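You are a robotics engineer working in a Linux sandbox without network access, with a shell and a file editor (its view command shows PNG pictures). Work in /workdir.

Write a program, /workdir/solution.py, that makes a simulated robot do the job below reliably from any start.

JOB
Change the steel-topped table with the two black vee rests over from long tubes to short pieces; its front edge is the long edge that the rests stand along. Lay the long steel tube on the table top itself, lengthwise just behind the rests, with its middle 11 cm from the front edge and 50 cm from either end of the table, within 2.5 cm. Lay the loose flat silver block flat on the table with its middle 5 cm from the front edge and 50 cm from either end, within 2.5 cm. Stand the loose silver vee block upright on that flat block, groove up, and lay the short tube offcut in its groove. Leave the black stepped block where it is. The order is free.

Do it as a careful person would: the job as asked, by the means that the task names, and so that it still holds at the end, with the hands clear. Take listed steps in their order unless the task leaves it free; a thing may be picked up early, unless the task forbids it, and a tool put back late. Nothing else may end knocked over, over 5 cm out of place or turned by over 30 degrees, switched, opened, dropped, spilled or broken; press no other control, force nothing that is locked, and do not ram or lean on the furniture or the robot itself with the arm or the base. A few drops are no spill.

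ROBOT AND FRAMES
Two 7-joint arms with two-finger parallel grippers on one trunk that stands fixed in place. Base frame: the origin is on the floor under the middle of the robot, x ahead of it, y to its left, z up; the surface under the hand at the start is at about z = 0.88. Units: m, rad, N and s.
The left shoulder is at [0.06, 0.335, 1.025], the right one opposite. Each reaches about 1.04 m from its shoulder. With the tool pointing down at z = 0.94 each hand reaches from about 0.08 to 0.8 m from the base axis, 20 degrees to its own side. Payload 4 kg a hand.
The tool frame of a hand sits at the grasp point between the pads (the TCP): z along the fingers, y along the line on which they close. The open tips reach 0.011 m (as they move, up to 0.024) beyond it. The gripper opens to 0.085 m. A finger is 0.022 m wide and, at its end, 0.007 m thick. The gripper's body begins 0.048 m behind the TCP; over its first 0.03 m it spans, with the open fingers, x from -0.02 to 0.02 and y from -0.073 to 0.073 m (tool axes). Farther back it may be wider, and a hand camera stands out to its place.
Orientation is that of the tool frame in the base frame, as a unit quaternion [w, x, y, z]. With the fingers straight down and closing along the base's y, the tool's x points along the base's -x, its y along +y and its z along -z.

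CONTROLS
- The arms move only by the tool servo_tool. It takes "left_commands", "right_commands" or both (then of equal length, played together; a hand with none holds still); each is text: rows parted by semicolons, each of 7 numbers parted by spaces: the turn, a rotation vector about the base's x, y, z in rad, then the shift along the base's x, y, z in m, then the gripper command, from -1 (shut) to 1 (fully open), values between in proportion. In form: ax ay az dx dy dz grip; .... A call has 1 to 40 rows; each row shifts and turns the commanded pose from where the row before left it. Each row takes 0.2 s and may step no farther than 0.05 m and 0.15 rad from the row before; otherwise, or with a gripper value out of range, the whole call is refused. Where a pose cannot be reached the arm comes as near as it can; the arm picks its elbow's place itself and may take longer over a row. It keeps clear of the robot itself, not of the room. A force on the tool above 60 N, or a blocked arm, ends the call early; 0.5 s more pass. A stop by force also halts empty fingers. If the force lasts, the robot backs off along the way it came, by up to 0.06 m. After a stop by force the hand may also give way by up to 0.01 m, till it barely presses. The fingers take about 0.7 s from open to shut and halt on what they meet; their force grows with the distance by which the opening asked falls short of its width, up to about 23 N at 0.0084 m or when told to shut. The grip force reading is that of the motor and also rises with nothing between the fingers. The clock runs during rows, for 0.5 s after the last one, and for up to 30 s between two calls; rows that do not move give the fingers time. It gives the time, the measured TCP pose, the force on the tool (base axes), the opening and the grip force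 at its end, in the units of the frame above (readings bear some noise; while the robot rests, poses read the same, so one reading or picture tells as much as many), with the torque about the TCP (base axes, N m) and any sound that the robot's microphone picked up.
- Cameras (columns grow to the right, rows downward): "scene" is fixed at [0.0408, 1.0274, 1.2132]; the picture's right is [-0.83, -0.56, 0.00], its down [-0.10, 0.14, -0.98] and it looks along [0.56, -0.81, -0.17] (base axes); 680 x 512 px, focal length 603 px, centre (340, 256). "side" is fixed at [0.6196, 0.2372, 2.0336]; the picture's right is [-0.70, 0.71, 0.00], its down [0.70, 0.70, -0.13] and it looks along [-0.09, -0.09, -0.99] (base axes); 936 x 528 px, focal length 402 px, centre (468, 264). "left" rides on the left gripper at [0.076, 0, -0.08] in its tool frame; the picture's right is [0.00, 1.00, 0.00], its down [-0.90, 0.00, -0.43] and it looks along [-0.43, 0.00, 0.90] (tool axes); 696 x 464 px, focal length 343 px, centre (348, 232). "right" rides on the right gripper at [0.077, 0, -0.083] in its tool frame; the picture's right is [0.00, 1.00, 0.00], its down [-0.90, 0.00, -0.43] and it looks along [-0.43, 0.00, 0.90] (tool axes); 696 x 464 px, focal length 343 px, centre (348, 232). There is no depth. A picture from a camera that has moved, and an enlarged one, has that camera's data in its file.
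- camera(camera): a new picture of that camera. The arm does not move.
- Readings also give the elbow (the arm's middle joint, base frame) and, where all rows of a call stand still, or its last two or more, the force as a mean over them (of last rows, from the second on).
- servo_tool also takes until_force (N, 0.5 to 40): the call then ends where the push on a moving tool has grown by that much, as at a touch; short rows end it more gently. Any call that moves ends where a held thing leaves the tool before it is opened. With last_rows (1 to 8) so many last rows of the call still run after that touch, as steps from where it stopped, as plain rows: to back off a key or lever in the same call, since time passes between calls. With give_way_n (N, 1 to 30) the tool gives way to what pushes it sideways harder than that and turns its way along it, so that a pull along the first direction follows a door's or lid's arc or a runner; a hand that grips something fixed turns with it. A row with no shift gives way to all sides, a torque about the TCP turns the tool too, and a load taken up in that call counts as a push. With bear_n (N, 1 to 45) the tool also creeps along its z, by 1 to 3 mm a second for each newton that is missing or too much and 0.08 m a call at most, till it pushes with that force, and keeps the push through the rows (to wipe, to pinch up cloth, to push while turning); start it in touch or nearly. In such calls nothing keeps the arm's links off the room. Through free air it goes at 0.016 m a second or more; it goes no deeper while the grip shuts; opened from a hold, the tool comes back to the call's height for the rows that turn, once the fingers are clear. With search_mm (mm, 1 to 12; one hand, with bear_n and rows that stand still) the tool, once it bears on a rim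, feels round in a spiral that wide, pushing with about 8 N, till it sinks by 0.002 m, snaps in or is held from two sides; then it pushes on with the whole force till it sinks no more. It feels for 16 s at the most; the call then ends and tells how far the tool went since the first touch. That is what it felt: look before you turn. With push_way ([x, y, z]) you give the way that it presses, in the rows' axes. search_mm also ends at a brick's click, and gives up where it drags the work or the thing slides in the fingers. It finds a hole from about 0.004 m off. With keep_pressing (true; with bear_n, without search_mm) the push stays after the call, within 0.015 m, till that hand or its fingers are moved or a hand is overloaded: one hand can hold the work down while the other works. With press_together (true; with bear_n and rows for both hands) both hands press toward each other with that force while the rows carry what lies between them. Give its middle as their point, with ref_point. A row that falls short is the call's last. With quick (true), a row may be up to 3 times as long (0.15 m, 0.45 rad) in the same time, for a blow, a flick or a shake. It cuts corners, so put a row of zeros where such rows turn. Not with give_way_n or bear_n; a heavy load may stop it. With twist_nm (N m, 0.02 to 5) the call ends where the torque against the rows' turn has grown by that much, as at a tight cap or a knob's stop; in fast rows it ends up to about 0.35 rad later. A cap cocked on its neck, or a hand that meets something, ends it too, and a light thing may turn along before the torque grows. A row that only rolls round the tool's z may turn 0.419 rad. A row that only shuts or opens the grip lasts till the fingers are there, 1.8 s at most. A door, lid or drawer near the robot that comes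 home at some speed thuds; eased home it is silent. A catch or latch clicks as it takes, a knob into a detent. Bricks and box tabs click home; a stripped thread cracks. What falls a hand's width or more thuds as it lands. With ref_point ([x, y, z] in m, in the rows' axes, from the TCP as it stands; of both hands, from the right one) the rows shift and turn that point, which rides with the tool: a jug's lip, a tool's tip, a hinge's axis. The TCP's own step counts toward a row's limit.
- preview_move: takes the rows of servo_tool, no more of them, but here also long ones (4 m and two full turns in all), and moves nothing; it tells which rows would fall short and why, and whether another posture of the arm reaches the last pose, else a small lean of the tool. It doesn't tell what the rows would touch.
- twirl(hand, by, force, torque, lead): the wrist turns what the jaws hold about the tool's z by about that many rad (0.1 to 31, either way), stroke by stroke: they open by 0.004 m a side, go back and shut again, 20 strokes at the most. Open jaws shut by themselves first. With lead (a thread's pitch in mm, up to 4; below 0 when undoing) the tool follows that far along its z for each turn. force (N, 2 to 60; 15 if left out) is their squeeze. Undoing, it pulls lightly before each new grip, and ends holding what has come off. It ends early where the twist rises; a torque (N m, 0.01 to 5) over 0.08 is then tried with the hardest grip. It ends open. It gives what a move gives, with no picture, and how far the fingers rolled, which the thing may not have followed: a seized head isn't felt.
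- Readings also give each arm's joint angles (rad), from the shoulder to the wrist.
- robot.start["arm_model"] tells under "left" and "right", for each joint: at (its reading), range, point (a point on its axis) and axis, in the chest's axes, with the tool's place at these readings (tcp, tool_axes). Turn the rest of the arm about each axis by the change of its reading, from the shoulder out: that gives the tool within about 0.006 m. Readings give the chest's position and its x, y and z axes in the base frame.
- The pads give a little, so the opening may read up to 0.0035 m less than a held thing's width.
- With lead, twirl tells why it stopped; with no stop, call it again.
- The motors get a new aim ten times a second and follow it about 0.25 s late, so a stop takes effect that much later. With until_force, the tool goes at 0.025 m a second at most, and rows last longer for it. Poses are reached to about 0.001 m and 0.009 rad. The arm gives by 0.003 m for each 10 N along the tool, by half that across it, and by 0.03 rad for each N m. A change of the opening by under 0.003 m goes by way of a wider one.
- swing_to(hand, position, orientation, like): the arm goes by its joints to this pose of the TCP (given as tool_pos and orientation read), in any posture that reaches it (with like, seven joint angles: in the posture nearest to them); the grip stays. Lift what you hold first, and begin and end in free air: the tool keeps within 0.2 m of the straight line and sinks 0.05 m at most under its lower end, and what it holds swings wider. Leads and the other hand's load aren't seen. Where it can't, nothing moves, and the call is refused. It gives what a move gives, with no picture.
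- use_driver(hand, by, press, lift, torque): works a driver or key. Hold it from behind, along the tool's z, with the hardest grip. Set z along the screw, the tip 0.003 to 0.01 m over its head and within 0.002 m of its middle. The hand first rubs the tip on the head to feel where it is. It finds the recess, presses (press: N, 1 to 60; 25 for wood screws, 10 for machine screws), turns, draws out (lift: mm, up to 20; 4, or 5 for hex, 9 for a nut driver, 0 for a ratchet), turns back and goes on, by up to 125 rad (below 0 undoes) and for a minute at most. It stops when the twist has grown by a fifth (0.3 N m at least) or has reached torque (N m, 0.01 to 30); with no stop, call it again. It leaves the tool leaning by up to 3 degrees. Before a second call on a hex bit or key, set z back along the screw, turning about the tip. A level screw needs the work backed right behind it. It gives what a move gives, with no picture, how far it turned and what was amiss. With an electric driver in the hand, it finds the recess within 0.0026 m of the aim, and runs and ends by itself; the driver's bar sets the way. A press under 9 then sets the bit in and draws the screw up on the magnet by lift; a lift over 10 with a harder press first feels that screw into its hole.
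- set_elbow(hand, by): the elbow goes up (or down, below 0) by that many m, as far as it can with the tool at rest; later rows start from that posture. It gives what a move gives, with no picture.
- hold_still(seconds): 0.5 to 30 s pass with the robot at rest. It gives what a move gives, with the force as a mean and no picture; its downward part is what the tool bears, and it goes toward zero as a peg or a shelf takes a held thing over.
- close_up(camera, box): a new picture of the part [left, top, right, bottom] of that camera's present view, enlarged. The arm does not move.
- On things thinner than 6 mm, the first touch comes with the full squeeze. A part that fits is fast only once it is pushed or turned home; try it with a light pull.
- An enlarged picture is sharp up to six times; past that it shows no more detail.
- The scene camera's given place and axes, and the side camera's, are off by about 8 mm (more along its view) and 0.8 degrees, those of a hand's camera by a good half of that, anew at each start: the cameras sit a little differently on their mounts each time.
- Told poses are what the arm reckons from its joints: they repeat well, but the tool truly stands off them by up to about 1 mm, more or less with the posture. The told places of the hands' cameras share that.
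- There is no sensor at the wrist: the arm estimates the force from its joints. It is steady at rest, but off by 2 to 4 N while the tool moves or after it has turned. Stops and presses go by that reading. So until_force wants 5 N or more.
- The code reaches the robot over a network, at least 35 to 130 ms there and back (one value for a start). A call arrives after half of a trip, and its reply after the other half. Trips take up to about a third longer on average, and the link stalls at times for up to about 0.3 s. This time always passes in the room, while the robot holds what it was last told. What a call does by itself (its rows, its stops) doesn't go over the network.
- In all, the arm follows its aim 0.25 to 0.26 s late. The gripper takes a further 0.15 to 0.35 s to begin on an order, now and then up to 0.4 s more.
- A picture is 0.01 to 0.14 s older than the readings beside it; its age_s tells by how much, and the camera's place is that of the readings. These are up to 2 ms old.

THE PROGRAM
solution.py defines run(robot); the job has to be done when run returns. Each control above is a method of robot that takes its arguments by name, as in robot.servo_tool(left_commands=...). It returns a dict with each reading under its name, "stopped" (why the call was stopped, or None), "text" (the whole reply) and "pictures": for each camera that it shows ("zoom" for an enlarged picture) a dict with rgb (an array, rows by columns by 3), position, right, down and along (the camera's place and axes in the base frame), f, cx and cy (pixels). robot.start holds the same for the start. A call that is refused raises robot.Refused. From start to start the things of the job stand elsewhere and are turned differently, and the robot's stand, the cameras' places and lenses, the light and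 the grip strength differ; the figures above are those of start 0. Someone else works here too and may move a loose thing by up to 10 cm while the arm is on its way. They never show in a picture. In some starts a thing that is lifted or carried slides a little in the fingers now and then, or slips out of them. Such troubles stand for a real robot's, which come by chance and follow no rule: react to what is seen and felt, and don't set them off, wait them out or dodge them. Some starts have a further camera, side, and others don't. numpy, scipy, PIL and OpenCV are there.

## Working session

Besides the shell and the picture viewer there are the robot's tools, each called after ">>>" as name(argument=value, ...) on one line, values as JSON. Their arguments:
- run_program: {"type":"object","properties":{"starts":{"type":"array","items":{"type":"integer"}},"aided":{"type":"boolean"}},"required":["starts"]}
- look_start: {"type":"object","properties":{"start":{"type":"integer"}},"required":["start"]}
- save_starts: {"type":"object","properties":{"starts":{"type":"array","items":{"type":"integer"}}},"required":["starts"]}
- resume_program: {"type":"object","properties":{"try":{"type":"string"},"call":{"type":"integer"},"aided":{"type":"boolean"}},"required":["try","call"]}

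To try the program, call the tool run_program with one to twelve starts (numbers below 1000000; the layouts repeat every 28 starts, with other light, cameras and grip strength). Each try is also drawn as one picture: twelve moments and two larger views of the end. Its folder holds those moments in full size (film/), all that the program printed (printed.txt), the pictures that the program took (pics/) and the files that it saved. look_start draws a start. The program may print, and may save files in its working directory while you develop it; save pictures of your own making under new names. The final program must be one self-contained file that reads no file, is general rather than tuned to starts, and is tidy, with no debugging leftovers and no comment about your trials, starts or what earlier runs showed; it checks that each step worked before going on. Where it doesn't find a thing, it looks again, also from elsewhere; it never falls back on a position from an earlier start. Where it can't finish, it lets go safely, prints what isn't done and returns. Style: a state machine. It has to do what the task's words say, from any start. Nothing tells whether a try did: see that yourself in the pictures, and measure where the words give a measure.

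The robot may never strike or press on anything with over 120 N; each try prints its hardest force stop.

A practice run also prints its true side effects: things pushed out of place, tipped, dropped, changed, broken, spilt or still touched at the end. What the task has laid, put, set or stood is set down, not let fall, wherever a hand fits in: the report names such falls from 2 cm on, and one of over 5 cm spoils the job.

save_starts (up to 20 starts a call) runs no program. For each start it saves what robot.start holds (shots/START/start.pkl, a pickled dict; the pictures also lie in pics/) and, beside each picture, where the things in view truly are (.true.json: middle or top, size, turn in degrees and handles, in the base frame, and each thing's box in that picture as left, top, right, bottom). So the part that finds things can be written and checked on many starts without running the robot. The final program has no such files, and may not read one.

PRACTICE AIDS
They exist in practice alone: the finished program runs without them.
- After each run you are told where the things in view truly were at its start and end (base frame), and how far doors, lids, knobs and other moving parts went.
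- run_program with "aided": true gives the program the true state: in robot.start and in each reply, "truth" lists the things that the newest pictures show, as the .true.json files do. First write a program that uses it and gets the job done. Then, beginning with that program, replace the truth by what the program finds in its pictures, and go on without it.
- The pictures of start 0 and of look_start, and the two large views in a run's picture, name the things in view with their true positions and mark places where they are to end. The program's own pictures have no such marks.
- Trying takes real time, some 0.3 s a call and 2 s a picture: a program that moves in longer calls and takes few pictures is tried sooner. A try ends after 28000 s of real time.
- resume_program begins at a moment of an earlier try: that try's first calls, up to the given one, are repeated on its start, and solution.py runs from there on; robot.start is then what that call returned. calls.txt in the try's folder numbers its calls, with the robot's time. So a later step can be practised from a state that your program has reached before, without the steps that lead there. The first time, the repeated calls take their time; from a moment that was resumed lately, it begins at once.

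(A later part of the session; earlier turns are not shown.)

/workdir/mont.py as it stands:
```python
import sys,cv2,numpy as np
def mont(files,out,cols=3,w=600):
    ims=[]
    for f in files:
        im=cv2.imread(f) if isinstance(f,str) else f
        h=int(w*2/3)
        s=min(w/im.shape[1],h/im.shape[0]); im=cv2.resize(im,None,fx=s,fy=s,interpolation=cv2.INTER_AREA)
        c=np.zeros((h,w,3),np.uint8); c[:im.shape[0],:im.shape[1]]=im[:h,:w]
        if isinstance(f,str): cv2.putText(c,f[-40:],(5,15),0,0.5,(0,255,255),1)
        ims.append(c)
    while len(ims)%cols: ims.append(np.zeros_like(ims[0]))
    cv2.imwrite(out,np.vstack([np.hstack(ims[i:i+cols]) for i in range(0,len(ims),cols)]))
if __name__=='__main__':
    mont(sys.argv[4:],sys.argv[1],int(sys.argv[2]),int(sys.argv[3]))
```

View /workdir/v/a.png

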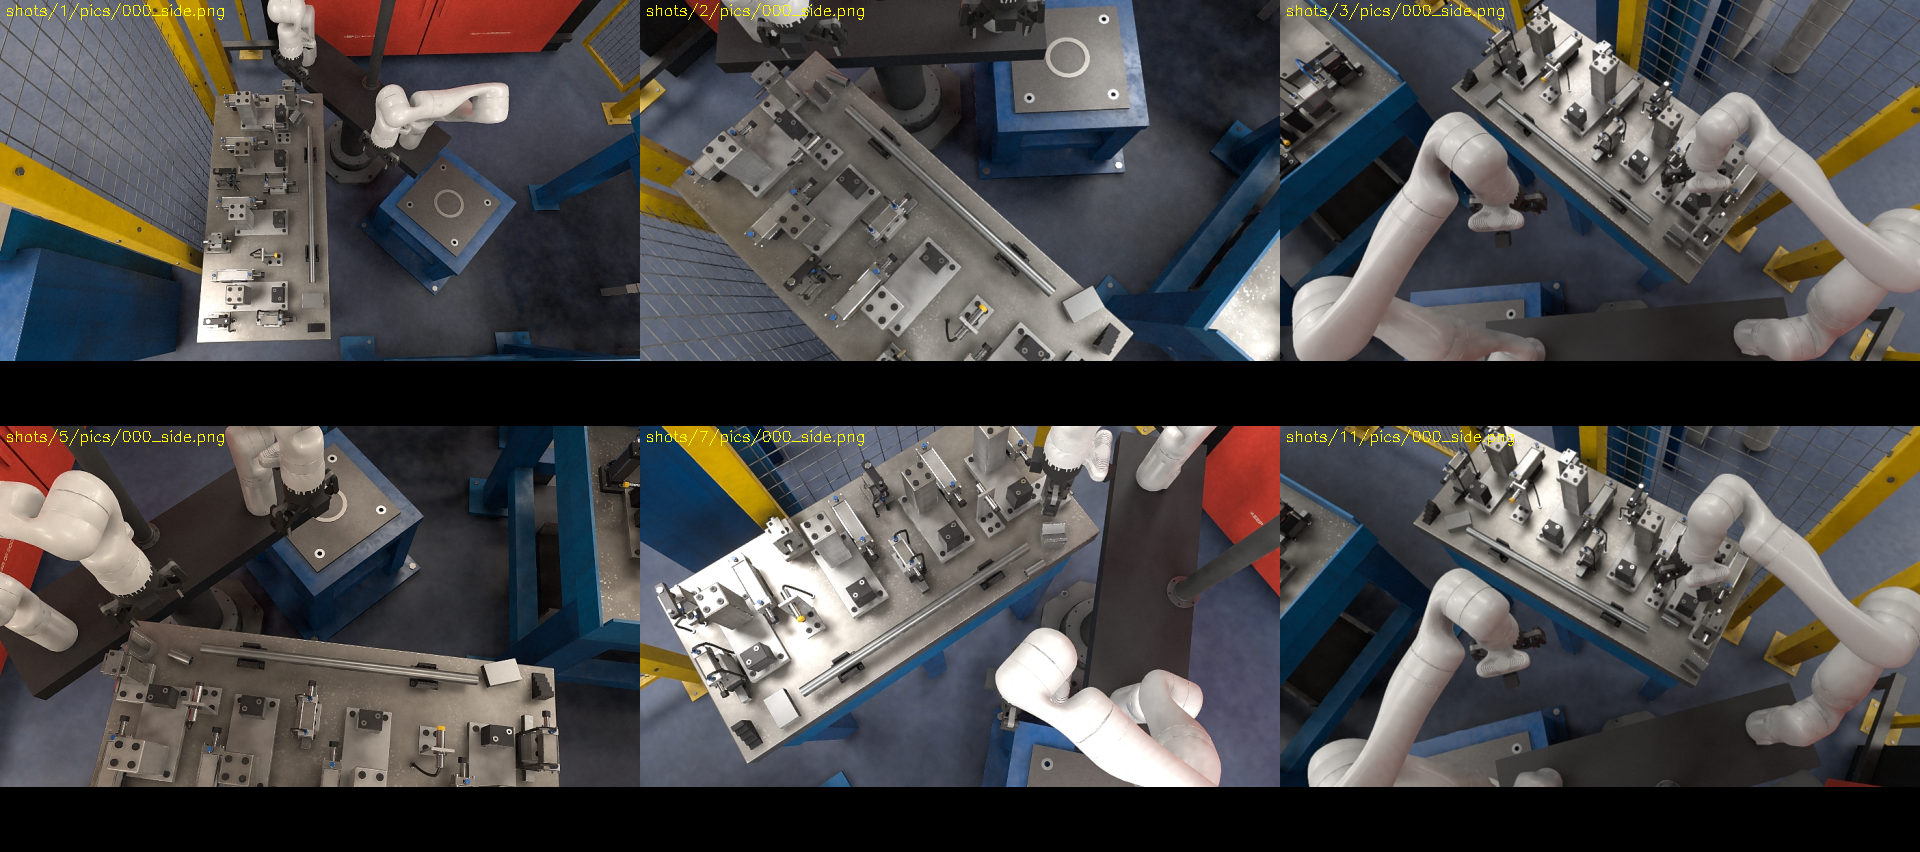

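View /workdir/v/b.png

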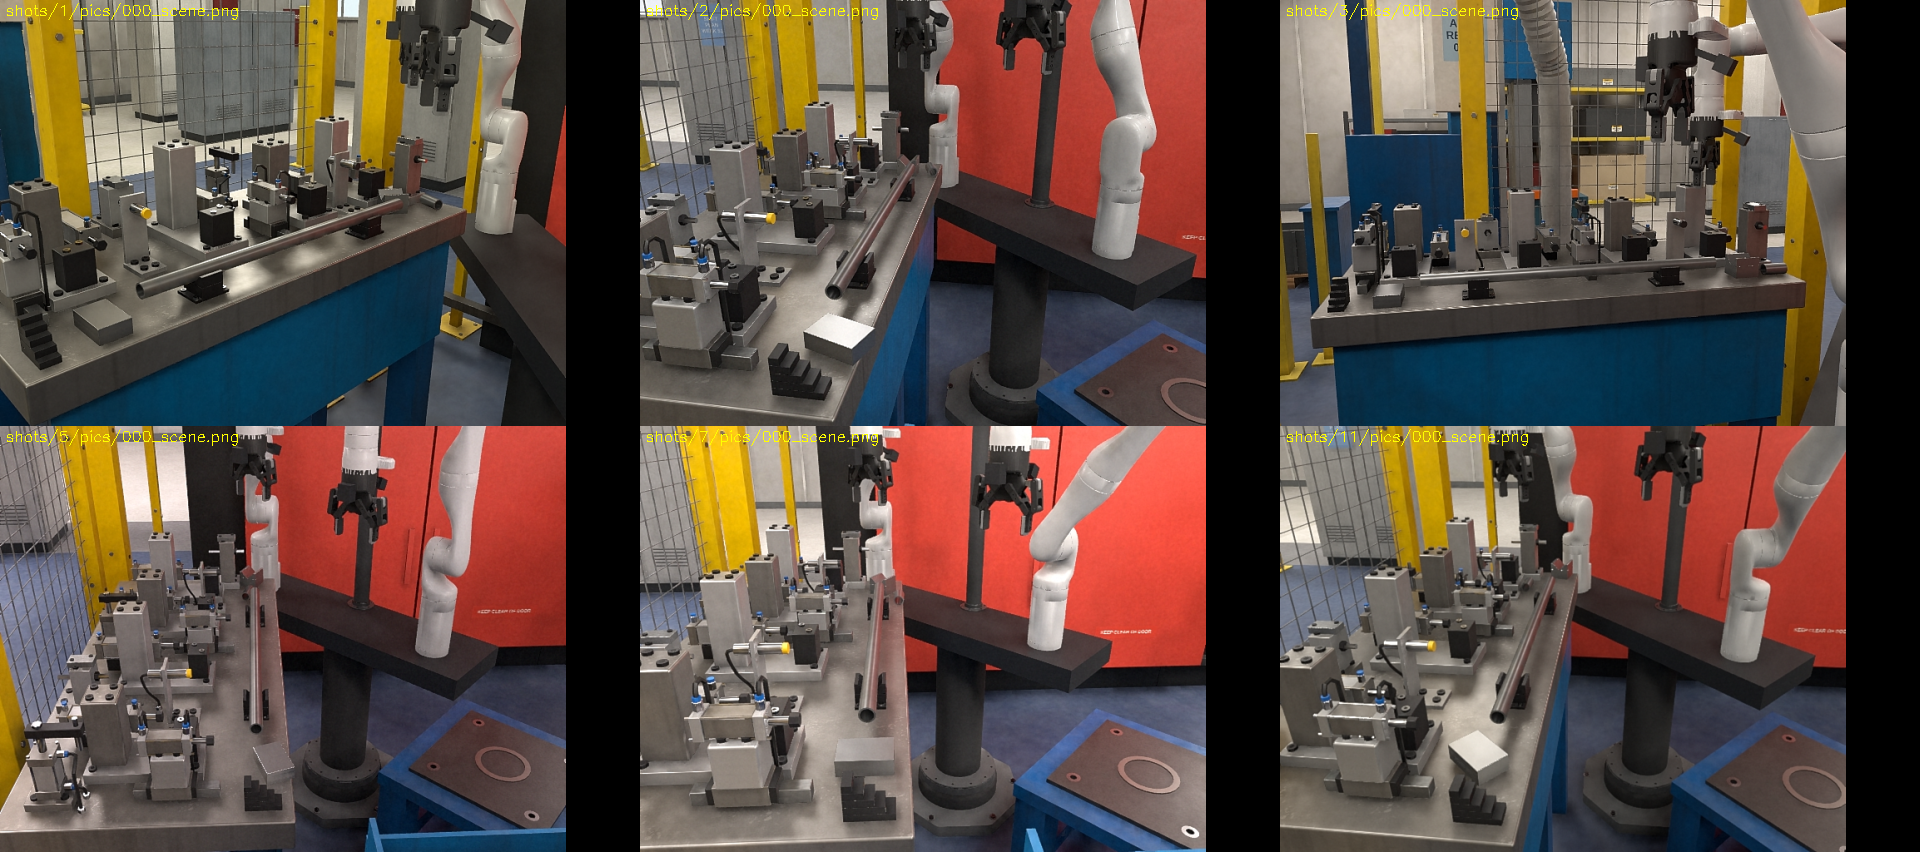

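View /workdir/v/c.png

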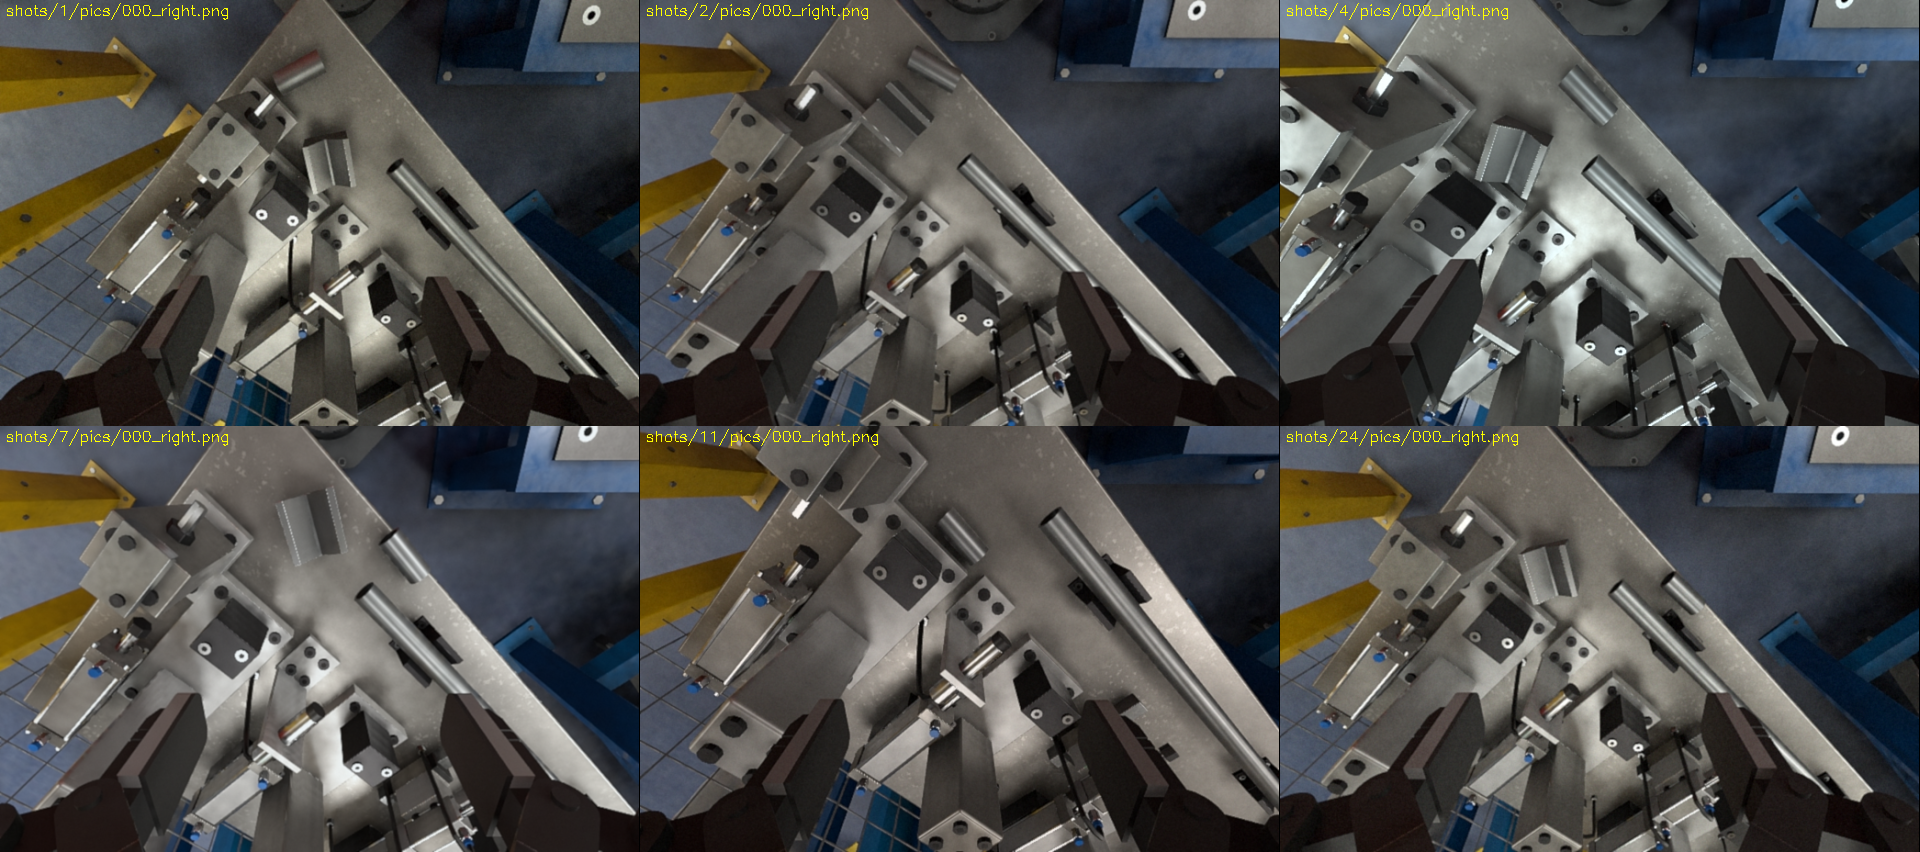

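```bash
cd /workdir; cat > kin.py <<'E'
import numpy as np
from scipy.spatial.transform import Rotation as Rot
def rot(v): return Rot.from_rotvec(v).as_matrix()
def q2R(q): return Rot.from_quat([q[1],q[2],q[3],q[0]]).as_matrix()
def R2q(R):
    q=Rot.from_matrix(R).as_quat(); return [float(q[3]),float(q[0]),float(q[1]),float(q[2])]
class Kin:
    def __init__(s,start,hand):
        m=start['arm_model'][hand]; C=np.array(start['chest axes']).T; o=np.array(start['chest position'])
        s.at=np.array(m['at']); s.rng=np.array(m['range']); s.pt=np.array(m['point'])@C.T+o
        s.ax=np.array(m['axis'])@C.T; s.ax/=np.linalg.norm(s.ax,axis=1)[:,None]
        s.tcp=C@m['tcp']+o; s.R=C@np.array(m['tool_axes']).T
    def fk(s,q):
        R=np.eye(3); t=np.zeros(3); P=[];A=[]
        Rs=rot(s.ax*(q-s.at)[:,None])
        for i in range(7):
            P.append(R@s.pt[i]+t);A.append(R@s.ax[i])
            t=t+R@(s.pt[i]-Rs[i]@s.pt[i]); R=R@Rs[i]
        return R@s.tcp+t,R@s.R,np.array(P),np.array(A)
    def ik(s,p,R,q):
        q=np.array(q,float)
        for it in range(100):
            p0,R0,P,A=s.fk(q)
            e=np.r_[p-p0,0.3*Rot.from_matrix(R@R0.T).as_rotvec()]
            if np.linalg.norm(e)<2e-4: return q
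            J=np.vstack([np.cross(A,p0-P).T,0.3*A.T])
            d=J.T@np.linalg.solve(J@J.T+1e-4*np.eye(6),e)
            q=np.clip(q+d*min(1,0.3/np.abs(d).max()),s.rng[:,0]+.03,s.rng[:,1]-.03)
        return None
def tool(yaw,tilt=0):
    # tool x (camera side) heads to yaw; tilt>0 leans the fingers toward the camera side
    x=np.array([np.cos(yaw),np.sin(yaw),0]); z=np.array([0,0,-1.]); y=np.cross(z,x)
    return np.column_stack([x,y,z])@rot([0,tilt,0])
E
cat > t1.py <<'E'
from kin import *
import pickle
d=pickle.load(open('shots/0/start.pkl','rb'))
k=Kin(d,'left')
O=np.array([0.608,0.170,0.88]); U=np.array([-1,-1,0])/2**.5; V=np.array([1,-1,0])/2**.5; O=O-0.06*V
q=np.array(d['left_joint angles']); q[6]=0
for yaw in (-45,45,-135):
  for u in (0.42,0.3,0.15,0,-.15,-.3,-.4):
    R=tool(np.radians(yaw),np.radians(15)); cam=O+u*U+0.06*V+[0,0,0.33]; p=cam-R@[0.076,0,-0.08]
    print(yaw,u,p.round(3),np.round(r,2) if (r:=k.ik(p,R,q)) is not None else None)
for s in range(8):
    d=pickle.load(open(f'shots/{s}/start.pkl','rb'))
    for h in('left','right'):
        R=q2R(d[h+'_orientation']);c=d['pictures'][h]
        print(s,h,(R.T@(c['position']-d[h+'_tool_pos'])).round(4),(R.T@c['along']).round(4),(R.T@c['right']).round(4),c['f'])
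E
python3 t1.py
```

```text
-45 0.42 [ 0.274 -0.09   1.113] [ 0.54  0.29 -0.85  1.43  0.37  1.3  -0.62]
-45 0.3 [ 0.359 -0.005  1.113] [ 0.31  0.18 -0.66  1.52  0.16  1.22 -0.2 ]
-45 0.15 [0.465 0.101 1.113] [ 0.07  0.21 -0.49  1.46  0.04  1.23  0.24]
-45 0 [0.571 0.207 1.113] [-0.11  0.38 -0.4   1.24  0.01  1.33  0.54]
-45 -0.15 [0.677 0.313 1.113] [-0.2   0.66 -0.34  0.76  0.03  1.55  0.74]
-45 -0.3 [0.783 0.419 1.113] None
-45 -0.4 [0.854 0.49  1.113] None
45 0.42 [ 0.274 -0.164  1.113] [ 1.13  0.72 -0.5   0.69  0.55  1.94 -2.16]
45 0.3 [ 0.359 -0.079  1.113] [ 0.87  0.57 -0.46  0.96  0.48  1.78 -2.  ]
45 0.15 [0.465 0.027 1.113] [ 0.61  0.49 -0.36  1.07  0.43  1.65 -1.69]
45 0 [0.571 0.133 1.113] [ 0.39  0.53 -0.24  0.99  0.38  1.59 -1.36]
45 -0.15 [0.677 0.239 1.113] [ 0.21  0.71 -0.14  0.65  0.32  1.66 -1.05]
45 -0.3 [0.783 0.345 1.113] None
45 -0.4 [0.854 0.416 1.113] None
-135 0.42 [ 0.348 -0.09   1.113] [ 0.41  0.57 -0.8   1.06  0.15  1.58  1.25]
-135 0.3 [ 0.433 -0.005  1.113] [ 0.22  0.58 -0.75  1.01  0.12  1.65  1.5 ]
-135 0.15 [0.539 0.101 1.113] [ 0.07  0.72 -0.68  0.75  0.17  1.84  1.77]
-135 0 [0.645 0.207 1.113] None
-135 -0.15 [0.751 0.313 1.113] None
-135 -0.3 [0.857 0.419 1.113] None
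-135 -0.4 [0.928 0.49  1.113] None
0 left [ 0.0755  0.0002 -0.0798] [-4.311e-01  5.000e-04  9.023e-01] [ 6.e-04  1.e+00 -3.e-04] 342.7
0 right [ 0.077   0.0006 -0.0821] [-0.4304  0.      0.9027] [-7.e-04  1.e+00 -3.e-04] 342.7
1 left [ 0.0767 -0.     -0.0821] [-4.307e-01  6.000e-04  9.025e-01] [ 7.e-04  1.e+00 -3.e-04] 342.7
1 right [ 0.0771  0.0004 -0.082 ] [-4.302e-01 -5.000e-04  9.028e-01] [-5.e-04  1.e+00  3.e-04] 342.7
2 left [ 0.0767 -0.0004 -0.0821] [-0.43    0.0017  0.9029] [-0.001   1.     -0.0023] 342.7
2 right [ 0.077  -0.0004 -0.0814] [-0.4312  0.0013  0.9022] [-2.0e-04  1.0e+00 -1.4e-03] 342.7
3 left [ 0.0767 -0.0001 -0.0823] [-4.288e-01  3.000e-04  9.035e-01] [-6.e-04  1.e+00 -6.e-04] 342.7
3 right [ 0.0766  0.0003 -0.0816] [-4.295e-01  8.000e-04  9.030e-01] [-3.e-04  1.e+00 -1.e-03] 342.7
4 left [ 0.0766 -0.0002 -0.0824] [-4.272e-01  5.000e-04  9.042e-01] [-0.0017  1.     -0.0013] 342.7
4 right [ 0.0783 -0.0005 -0.0812] [-4.291e-01 -9.000e-04  9.033e-01] [-1.5e-03  1.0e+00  2.0e-04] 342.7
5 left [ 0.0768  0.     -0.0823] [-4.306e-01 -8.000e-04  9.026e-01] [0.0012 1.     0.0014] 342.7
5 right [ 0.0765  0.0001 -0.082 ] [-0.4296 -0.0013  0.9031] [0.0017 1.     0.0022] 342.7
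6 left [ 0.0768  0.0001 -0.0825] [-0.4281 -0.001   0.9038] [-9.e-04  1.e+00  6.e-04] 342.7
6 right [ 0.0765  0.     -0.0822] [-4.286e-01  2.000e-04  9.035e-01] [ 4.e-04  1.e+00 -1.e-04] 342.7
7 left [ 0.0765 -0.0002 -0.0823] [-4.306e-01  1.000e-04  9.025e-01] [3.e-04 1.e+00 0.e+00] 342.7
7 right [ 0.0764 -0.0001 -0.0818] [-4.297e-01  5.000e-04  9.030e-01] [-0.001   1.     -0.0011] 342.7
```

```bash
cd /workdir; cp kin.py solution.py; cat >> solution.py <<'E'
import pickle,time,os
def run(robot):
    print(os.getcwd(), os.listdir('.'), os.path.exists('/workdir/kin.py'), os.cpu_count())
    S={'r':robot.start}
    log=[]
    T={t['name']:t for t in robot.start['truth']} if isinstance(robot.start['truth'],list) else None
    print(robot.start['truth'])
    U=np.array([-1,-1,0])/2**.5; V=np.array([1,-1,0])/2**.5
    O=np.array(T['long tube']['centre']); O[2]=0.88; O-=0.06*V
    def move(h,p,R,g=1):
        r=S['r']; p0=np.array(r[h+'_tool_pos']); R0=q2R(r[h+'_orientation'])
        w=Rot.from_matrix(R@R0.T).as_rotvec(); d=p-p0
        n=int(max(1,np.ceil(np.linalg.norm(d)/0.04),np.ceil(np.linalg.norm(w)/0.14)))
        row=' '.join(f'{x:.6f}' for x in [*w/n,*d/n,g])
        S['r']=r=robot.servo_tool(**{h+'_commands':';'.join([row]*n)})
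        print('move',r['t'],r['stopped'],(np.array(r[h+'_tool_pos'])-p).round(4),Rot.from_matrix(q2R(r[h+'_orientation'])@R.T).as_rotvec().round(4),r[h+'_joint angles'],r[h+'_wrist_force'],list(r.get('pictures',{})))
    def snap(h,box=None):
        t=time.time()
        r=robot.camera(camera=h) if box is None else robot.close_up(camera=h,box=box)
        print('snap',r.get('t'),time.time()-t,{k:(v['rgb'].shape,v['f'],v['cx'],v['cy'],v['position']) for k,v in r['pictures'].items()},r.get(h+'_tool_pos'))
        log.append((r,S['r']))
        return r
    k=Kin(robot.start,'left')
    move('right',np.array([0.3,-0.4,1.25]),tool(np.pi))
    print(S['r']['text'])
    first=True
    for u,v,h,yaw,tilt in [(0,0.06,.33,-45,15),(0.2,.06,.33,-45,15),(0.4,.06,.33,-45,15),(0.4,0.06,.3,-135,15),(0.4,0.06,.3,-45,15),(0.4,0.06,.3,45,15),(.2,0.06,.3,45,15),(0,0.06,.3,45,15),(-.2,0.06,.3,45,25),(-.3,0.04,.3,10,35),(-.25,-0.1,.25,-20,55),(-.1,-0.15,.25,-45,55),(.1,-0.15,.25,-45,55),(.25,-0.12,.28,-70,50)]:
        R=tool(np.radians(yaw),np.radians(tilt)); p=O+u*U+v*V+[0,0,h]-R@[0.076,0,-0.08]
        if first:
            move('left',np.array(S['r']['left_tool_pos']),tool(np.radians(-110)))
        move('left',p,R)
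        r=snap('left')
        if first:
            print(r['text'], r.keys())
            r=snap('left',[0,0,696,464]); print(r['text'])
            print(robot.preview_move(left_commands='0 0 0 0.5 0 0 1'))
            print(robot.preview_move(left_commands='0 0 0 0.01 0 0 1'))
        first=False
        if u==0.4 or u==-.3: snap('left',[198,60,498,300])
    pickle.dump(log,open('log.pkl','wb'))
E
```

```text
(no output)
```

>>> run_program(starts=[0], aided=true)

```text
start 0: the program ran to its end; ended at 39 s after 38 calls; force stops 0; side effects: none; picture: runs/003_start0/film.png
truly, at the start (base frame, m): long tube middle [0.608, 0.17, 0.919], turned -135.0 degrees; transfer table top [0.615, 0.163, 0.88], turned -135.0 degrees; setup block middle [0.889, 0.421, 0.892], turned -53.0 degrees; vee block middle [0.36, -0.108, 0.902], turned -5.0 degrees; tube offcut middle [0.269, -0.145, 0.892], turned 27.0 degrees
truly, at the end (base frame, m): long tube middle [0.608, 0.17, 0.919], turned -135.0 degrees; transfer table top [0.615, 0.163, 0.88], turned -135.0 degrees; setup block middle [0.889, 0.421, 0.892], turned -53.0 degrees; vee block middle [0.36, -0.108, 0.902], turned -5.0 degrees; tube offcut middle [0.269, -0.145, 0.892], turned 27.0 degrees
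ove 23.4 None [-0.0002  0.0002 -0.0004] [ 0.0016  0.0019 -0.0005] [1.239, 0.637, -0.045, 0.876, 0.26, 1.752, -2.032] [-3.3, -0.3, 1.7] []
snap None 1.203385591506958 {'left': ((464, 696, 3), 342.7, 348.0, 232.0, array([ 0.325 , -0.1127,  1.1794]))} None
snap None 0.9772586822509766 {'zoom': ((464, 696, 3), 662.5, 348.0, 332.5, array([ 0.3251, -0.1127,  1.1795]))} None
move 25.1 None [-0.      0.0001  0.0006] [-0.0016  0.0052 -0.0031] [0.894, 0.469, -0.005, 1.155, 0.257, 1.55, -1.689] [-4.3, -1.4, 1.8] []
snap None 1.2729642391204834 {'left': ((464, 696, 3), 342.7, 348.0, 232.0, array([0.4671, 0.0289, 1.18  ]))} None
move 26.7 None [ 0.0008  0.0006 -0.0004] [ 0.0064 -0.0007  0.0042] [0.539, 0.515, 0.056, 1.087, 0.229, 1.468, -1.295] [-6.4, -0.9, 1.2] []
snap None 1.5585744380950928 {'left': ((464, 696, 3), 342.7, 348.0, 232.0, array([0.6085, 0.1703, 1.1797]))} None
move 28.5 None [-0.0006  0.0002  0.0007] [-0.0038  0.0021  0.005 ] [0.278, 0.707, 0.126, 0.824, 0.279, 1.374, -1.005] [-4.3, -1.0, 1.8] []
snap None 1.1613097190856934 {'left': ((464, 696, 3), 342.7, 348.0, 232.0, array([0.7481, 0.3121, 1.1806]))} None
move 30.8 None [-0.0002 -0.0018 -0.001 ] [ 0.0018 -0.0109 -0.0043] [-0.124, 0.621, -0.129, 1.101, 0.204, 0.813, -0.22] [-4.8, -1.6, 1.2] []
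snap None 1.1422898769378662 {'left': ((464, 696, 3), 342.7, 348.0, 232.0, array([0.8045, 0.3945, 1.1789]))} None
snap None 0.9297878742218018 {'zoom': ((464, 696, 3), 662.5, 348.0, 332.5, array([0.8045, 0.3945, 1.179 ]))} None
move 32.8 None [0.0004 0.0009 0.0006] [-0.0001  0.0081 -0.0008] [-1.143, 0.787, -1.112, 1.709, 0.194, 0.243, 0.649] [-4.6, -3.0, 1.8] []
snap None 1.913799524307251 {'left': ((464, 696, 3), 342.7, 348.0, 232.0, array([0.6724, 0.4612, 1.1304]))} None
move 34.5 None [ 0.0004 -0.0002  0.0003] [-0.0004 -0.003   0.0015] [-1.468, 0.946, -1.504, 1.939, 0.25, 0.504, 0.925] [-4.0, -1.7, 0.8] []
snap None 1.1609046459197998 {'left': ((464, 696, 3), 342.7, 348.0, 232.0, array([0.5298, 0.3897, 1.1293]))} None
move 37.0 None [0.0001 0.0003 0.    ] [-0.0029 -0.     -0.0006] [-1.682, 0.696, -1.833, 2.471, 0.103, 0.117, 0.74] [-4.2, -3.0, 0.0] []
snap None 1.2359871864318848 {'left': ((464, 696, 3), 342.7, 348.0, 232.0, array([0.3884, 0.249 , 1.1291]))} None
move 38.5 None [-0.0008  0.0002  0.    ] [0.0022 0.0017 0.0001] [-1.487, 0.632, -2.11, 2.391, 0.031, 0.375, 0.684] [-5.0, -2.7, 0.0] []
snap None 1.734910488128662 {'left': ((464, 696, 3), 342.7, 348.0, 232.0, array([0.3028, 0.1211, 1.1594]))} None
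```

```bash
cd /workdir; ls runs/003_start0 runs/003_start0/pics | head -70 | tr '\n' ' '; head -c 6000 runs/003_start0/printed.txt
```

```text
runs/003_start0: calls.txt film film.png log.pkl pics printed.txt solution.py  runs/003_start0/pics: 000_left.json 000_left.png 000_right.json 000_right.png 000_scene.json 000_scene.png 000_side.json 000_side.png 005_left.json 005_left.png 006_zoom.json 006_zoom.png 010_left.json 010_left.png 013_left.json 013_left.png 014_zoom.json 014_zoom.png 016_left.json 016_left.png 017_zoom.json 017_zoom.png 020_left.json 020_left.png 021_zoom.json 021_zoom.png 023_left.json 023_left.png 024_zoom.json 024_zoom.png 026_left.json 026_left.png 029_left.json 029_left.png 031_left.json 031_left.png 033_left.json 033_left.png 034_zoom.json 034_zoom.png 037_left.json 037_left.png 039_left.json 039_left.png 041_left.json 041_left.png 044_left.json 044_left.png /workdir/runs/003_start0 ['.link', 'solution.py', 'printed.txt', 'pics'] True 2
[{'name': 'long tube', 'centre': [0.608, 0.17, 0.919], 'size': [0.62, 0.025, 0.025], 'yaw': -135.0, 'tilt': 0, 'foot_top_z': [0.906, 0.931]}, {'name': 'transfer table', 'top': [0.615, 0.163, 0.88], 'size': [0.92, 0.12], 'yaw': -135.0}, {'name': 'setup block', 'centre': [0.889, 0.421, 0.892], 'size': [0.075, 0.05, 0.025], 'yaw': -53.0, 'tilt': 0, 'foot_top_z': [0.88, 0.905]}, {'name': 'vee block', 'centre': [0.36, -0.108, 0.902], 'size': [0.055, 0.05, 0.045], 'yaw': -5.0, 'tilt': 0, 'foot_top_z': [0.88, 0.925]}, {'name': 'tube offcut', 'centre': [0.269, -0.145, 0.892], 'size': [0.052, 0.025, 0.025], 'yaw': 27.0, 'tilt': 0, 'foot_top_z': [0.88, 0.905]}]
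move 4.2 None [ 0.0005  0.0001 -0.0002] [ 0.004 -0.004  0.   ] [1.072, -0.279, 0.913, 1.318, 0.236, 1.983, 3.06] [1.2, -1.7, -0.6] []
t: 4.2
left_tool_pos: [0.3934, 0.2381, 1.1766]
left_orientation: [0.0, 0.0, 1.0, 0.0]
left_wrist_force: [-0.1, -1.9, -0.2]
left_ft_torque: [0.19, -0.01, -0.04]
left_grip_width: 0.0853
left_finger_force: 0.1
left_joint angles: [-0.052, 0.098, -0.363, 1.346, 0.035, 1.705, 2.836]
left_elbow: [0.0981, 0.338, 1.4439]
right_tool_pos: [0.3005, -0.3999, 1.2498]
right_orientation: [0.002, 0.0, 1.0, 0.002]
right_wrist_force: [1.2, -1.7, -0.6]
right_ft_torque: [0.26, 0.3, -0.05]
right_grip_width: 0.0853
right_finger_force: 0.1
right_joint angles: [1.072, -0.279, 0.913, 1.318, 0.236, 1.983, 3.06]
right_elbow: [0.014, -0.4309, 1.4309]
right joints allow a turn about the tool's z of: [6.283, -0.175]
chest position: [-0.0001, -0.0, 1.0249]
chest axes: [[1.0, 0.0, 0.0], [0.0, 1.0, -0.0001], [0.0, 0.0001, 1.0]]
move 6.6 None [-0.0002 -0.0003 -0.0004] [0.     0.     0.0064] [0.021, 0.093, -0.279, 1.349, 0.024, 1.703, 1.618] [-3.0, -0.3, 0.6] []
move 8.9 None [ 0.0003 -0.0002  0.0009] [ 0.0001  0.0031 -0.0077] [0.072, 0.36, -0.11, 1.232, -0.117, 1.344, 0.637] [-6.2, -2.2, 1.9] []
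snap None 1.2037477493286133 {'left': ((464, 696, 3), 342.7, 348.0, 232.0, array([0.6082, 0.17  , 1.2103]))} None
taken dict_keys(['stopped', 'text', 'taken', 'truth', 'pictures'])
snap None 0.9418036937713623 {'zoom': ((464, 696, 3), 342.7, 348.0, 232.0, array([0.6082, 0.17  , 1.2103]))} None
1.00 times; it has an f, cx and cy of its own
{'stopped': None, 'text': 'left hand would fall short: row 1 (row 1: joint 4 at its end (1 is at the shoulder); short by 0.331 m and 0.0 rad; no clear posture reaches the last pose from here)', 'left hand would fall short': 'row 1 (row 1: joint 4 at its end (1 is at the shoulder); short by 0.331 m and 0.0 rad; no clear posture reaches the last pose from here)', 'truth': [{'name': 'long tube', 'centre': [0.608, 0.17, 0.919], 'size': [0.62, 0.025, 0.025], 'yaw': -135.0, 'tilt': 0, 'foot_top_z': [0.906, 0.931]}, {'name': 'transfer table', 'top': [0.615, 0.163, 0.88], 'size': [0.92, 0.12], 'yaw': -135.0}, {'name': 'setup block', 'centre': [0.889, 0.421, 0.892], 'size': [0.075, 0.05, 0.025], 'yaw': -53.0, 'tilt': 0, 'foot_top_z': [0.88, 0.905]}, {'name': 'vee block', 'centre': [0.36, -0.108, 0.902], 'size': [0.055, 0.05, 0.045], 'yaw': -5.0, 'tilt': 0, 'foot_top_z': [0.88, 0.925]}, {'name': 'tube offcut', 'centre': [0.269, -0.145, 0.892], 'size': [0.052, 0.025, 0.025], 'yaw': 27.0, 'tilt': 0, 'foot_top_z': [0.88, 0.905]}], 'pictures': {}}
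{'stopped': None, 'text': 'every row is in reach', 'every row is in reach': '', 'truth': [{'name': 'long tube', 'centre': [0.608, 0.17, 0.919], 'size': [0.62, 0.025, 0.025], 'yaw': -135.0, 'tilt': 0, 'foot_top_z': [0.906, 0.931]}, {'name': 'transfer table', 'top': [0.615, 0.163, 0.88], 'size': [0.92, 0.12], 'yaw': -135.0}, {'name': 'setup block', 'centre': [0.889, 0.421, 0.892], 'size': [0.075, 0.05, 0.025], 'yaw': -53.0, 'tilt': 0, 'foot_top_z': [0.88, 0.905]}, {'name': 'vee block', 'centre': [0.36, -0.108, 0.902], 'size': [0.055, 0.05, 0.045], 'yaw': -5.0, 'tilt': 0, 'foot_top_z': [0.88, 0.925]}, {'name': 'tube offcut', 'centre': [0.269, -0.145, 0.892], 'size': [0.052, 0.025, 0.025], 'yaw': 27.0, 'tilt': 0, 'foot_top_z': [0.88, 0.905]}], 'pictures': {}}
move 10.9 None [-0.0005  0.0003 -0.0006] [ 0.0067 -0.0034  0.0044] [0.401, 0.157, -0.225, 1.513, 0.0, 1.218, 0.162] [-4.3, 0.8, 0.5] []
snap None 1.5904605388641357 {'left': ((464, 696, 3), 342.7, 348.0, 232.0, array([0.4655, 0.029 , 1.2088]))} None
move 13.2 None [ 0.0009  0.0011 -0.0003] [-0.0061 -0.0051 -0.0038] [0.792, 0.199, -0.396, 1.473, 0.187, 1.239, -0.424] [-4.9, -0.8, 1.1] []
snap None 1.7918190956115723 {'left': ((464, 696, 3), 342.7, 348.0, 232.0, array([ 0.3252, -0.1109,  1.2098]))} None
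snap None 1.0568790435791016 {'zoom': ((464, 696, 3), 662.5, 348.0, 332.5, array([ 0.3252, -0.1109,  1.2098]))} None
move 17.0 None [-0.0009 -0.001  -0.0005] [ 0.0006 -0.0007  0.0037] [0.419, 0.538, -0.656, 1.159, 0.065, 1.485, 1.354] [-2.1, -1.2, 1.3] []
snap None 1.2523040771484375 {'left': ((464, 696, 3), 342.7, 348.0, 232.0, array([ 0.3242, -0.1136,  1.1792]))} None
snap None 1.0478477478027344 {'zoom': ((464, 696, 3), 662.5, 348.0, 332.5, array([ 0.3242, -0.1136,  1.1792]))} None
move 20.2 None [-0.0001 -0.      0.    ] [-0.0033  0.0067 -0.0047] [0.808, 0.211, -0.374, 1.55, 0.182, 1.154, -0.429] [-3.5, -0.4, 0.6] []
snap None 1.5575261116027832 {'left': ((464, 696, 3), 342.7, 348.0, 232.0, array([ 0.325 , -0.1121,  1.1795]))} None
snap None 0.8294289112091064 {'zoom': ((464, 696, 3), 662.5, 348.0, 332.5, array([ 0.325 , -0.1122,  1.1795]))} None
move 23.4 None [-0.0002  0.0002 -0.0004] [ 0.0016  0.0019 -0.0005] [1.239, 0.637, -0.045, 0.876, 0.26, 1.752, -2.032] [-3.3, -0.3, 1.7] []
snap None 1.203385591506958 {'left': ((464, 696, 3), 342.7, 348.0, 232.0, array([ 0.325 , -0.1127,  1.1794]))} None
snap None 0.9772586822509766 {'zoom': ((464, 696, 3), 662.5, 348.0, 332.5, array([ 0.3251, -0.1127,  1.1795]))} None
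move 25.1 None [-0.      0.0001  0.0006] [-0.0016  0.0052 -0.0031] [0.894, 0.469, -0.005, 1.155, 0.257, 1.55, -1.689] [-4.3, -1.4, 1.8] []
snap None 
```

```bash
cd /workdir; P=runs/003_start0/pics; python3 mont.py v/a.png 3 660 $P/{005_left,013_left,017_zoom,021_zoom,024_zoom,031_left,033_left,037_left,044_left}.png
```

```text
(no output)
```

View /workdir/v/a.png

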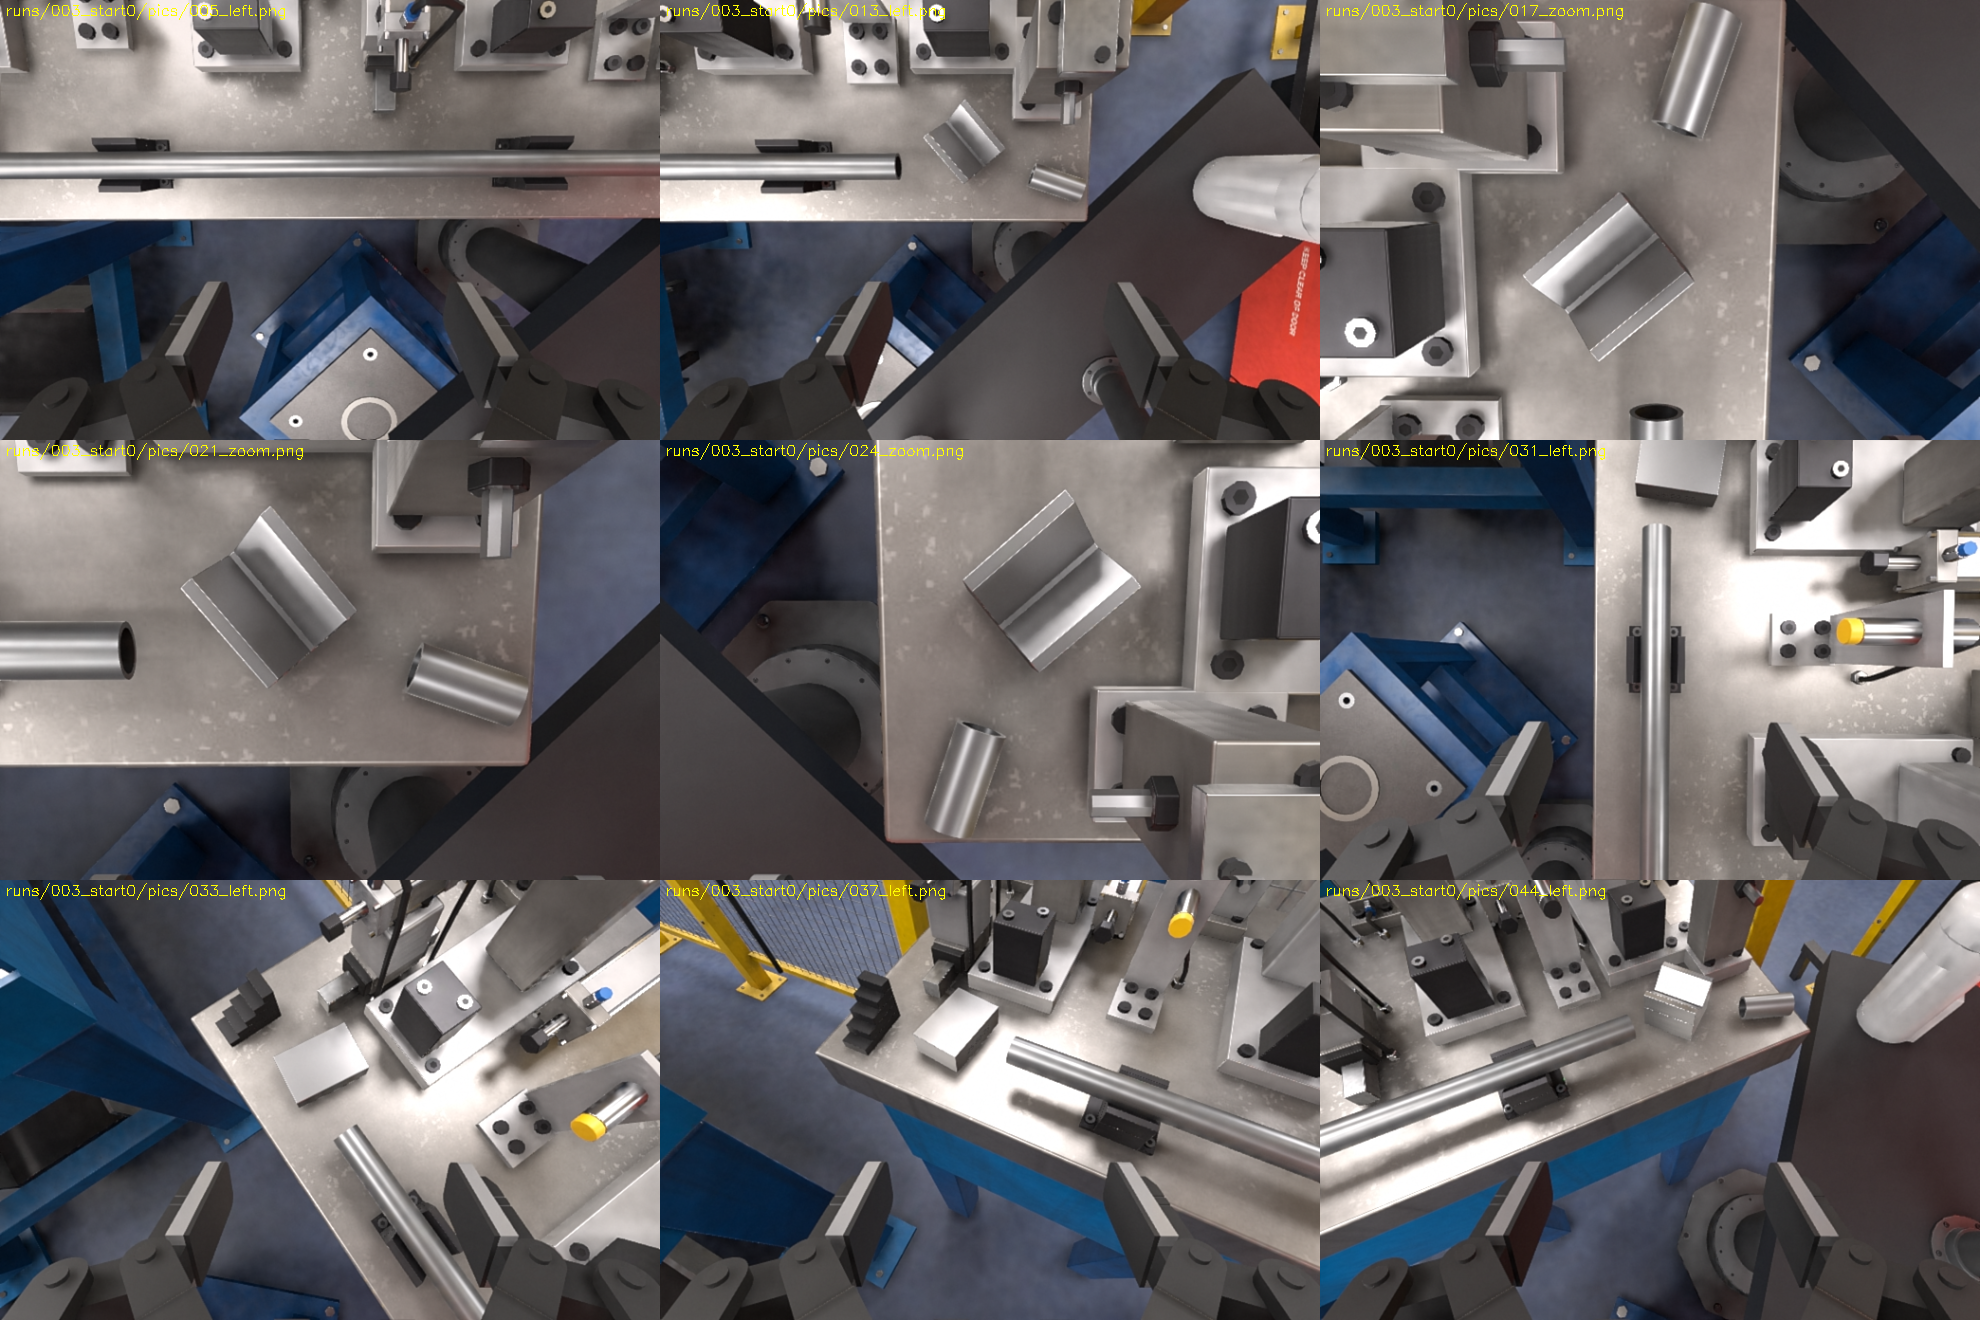

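```bash
cd /workdir; cat > t2.py <<'E'
from kin import *
import pickle,cv2,time,itertools
from scipy.optimize import least_squares
L=pickle.load(open('runs/003_start0/log.pkl','rb'))
pics=[list(r['pictures'].values())[0] for r,s in L]
sift=cv2.SIFT_create(1500,contrastThreshold=0.02)
t=time.time()
F=[]
for p in pics:
    g=cv2.cvtColor(p['rgb'],cv2.COLOR_RGB2GRAY)
    k,d=sift.detectAndCompute(g,None); xy=np.array([a.pt for a in k])
    n=(xy-[p['cx'],p['cy']])/p['f']; ok=n[:,1]<0.18
    F.append((xy[ok],d[ok])); p['R']=np.column_stack([p['right'],p['down'],p['along']])
print(time.time()-t)
M=[]
for i,j in itertools.combinations(range(len(pics)),2):
    if np.linalg.norm(pics[i]['R']-pics[j]['R'])+np.linalg.norm(pics[i]['position']-pics[j]['position'])<0.01: continue
    for a,b in cv2.BFMatcher().knnMatch(F[i][1],F[j][1],2):
        if a.distance<0.75*b.distance: M.append((i,j,*F[i][0][a.queryIdx],*F[j][0][a.trainIdx]))
M=np.array(M); I=M[:,0].astype(int);J=M[:,1].astype(int)
Rs=np.array([p['R'] for p in pics]);Ps=np.array([p['position'] for p in pics]);K=np.array([[p['f'],p['cx'],p['cy']] for p in pics])
def rays(x,I,xy):
    n=(xy+x[8]-K[I,1:])/K[I,:1]; n=n*(1+x[6]+x[7]*(n**2).sum(1,keepdims=True))
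    d=np.c_[n,np.ones(len(n))]; d/=np.linalg.norm(d,axis=1)[:,None]
    return Ps[I]+Rs[I]@x[:3],np.einsum('nij,nj->ni',Rs[I]@rot(x[3:6]),d)
def res(x,ok=slice(None)):
    o1,d1=rays(x,I[ok],M[ok,2:4]);o2,d2=rays(x,J[ok],M[ok,4:6])
    b=o2-o1;c=(d1*d2).sum(1)
    s=(((b*d1).sum(1)-c*(b*d2).sum(1))+1e-5*.3)/(1-c*c+1e-5); s=np.clip(s,0.15,1.5)
    X=o1+s[:,None]*d1; e=X-o2; e/=np.linalg.norm(e,axis=1)[:,None]
    return (e-d2)*343
for free in ([0,1,2,3,4,5],[0,1,2,3,4,5,8],[0,1,2,3,4,5,6,8],list(range(9))):
    x=np.zeros(9)
    for th in (12,4,1.5):
        ok=np.linalg.norm(res(x),axis=1)<th
        def f(y):
            z=x.copy();z[free]=y;return res(z,ok).ravel()
        r=least_squares(f,x[free],loss='cauchy',f_scale=th/5,x_scale='jac');x[free]=r.x
    print(ok.sum(),len(ok),(x[:3]*1000).round(2),np.degrees(x[3:6]).round(3),x[6:].round(4),np.median(np.linalg.norm(res(x,ok),axis=1)), (np.sqrt(np.diag(np.linalg.inv(r.jac.T@r.jac)))*300).round(2))
np.save('cal0.npy',x)
E
python3 t2.py
```

```text
1.326195240020752
2659 8379 [ -3.59  -2.61 -13.77] [ 0.068  0.008 -0.1  ] [0. 0. 0.] 0.6445507627729042 [0.05 0.08 0.23 0.18 0.14 0.16]
2665 8379 [ -3.65  -2.67 -13.69] [ 0.109 -0.029 -0.11 ] [0.     0.     0.3906] 0.6533630235948439 [ 0.05  0.07  0.21  0.19  0.16  0.16 44.38]
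2634 8379 [ -3.55  -2.73 -12.67] [ 0.098 -0.042 -0.112] [0.0028 0.     0.3774] 0.645967901933856 [ 0.05  0.12  0.58  0.31  0.17  0.16  1.68 45.49]
2667 8379 [ -3.39  -2.33 -12.67] [ 0.14  -0.052 -0.107] [ 0.0034 -0.0006  0.2563] 0.6506312206166462 [4.000e-02 1.200e-01 6.100e-01 2.900e-01 1.500e-01 1.600e-01 1.690e+00
 2.200e-01 4.684e+01]
```

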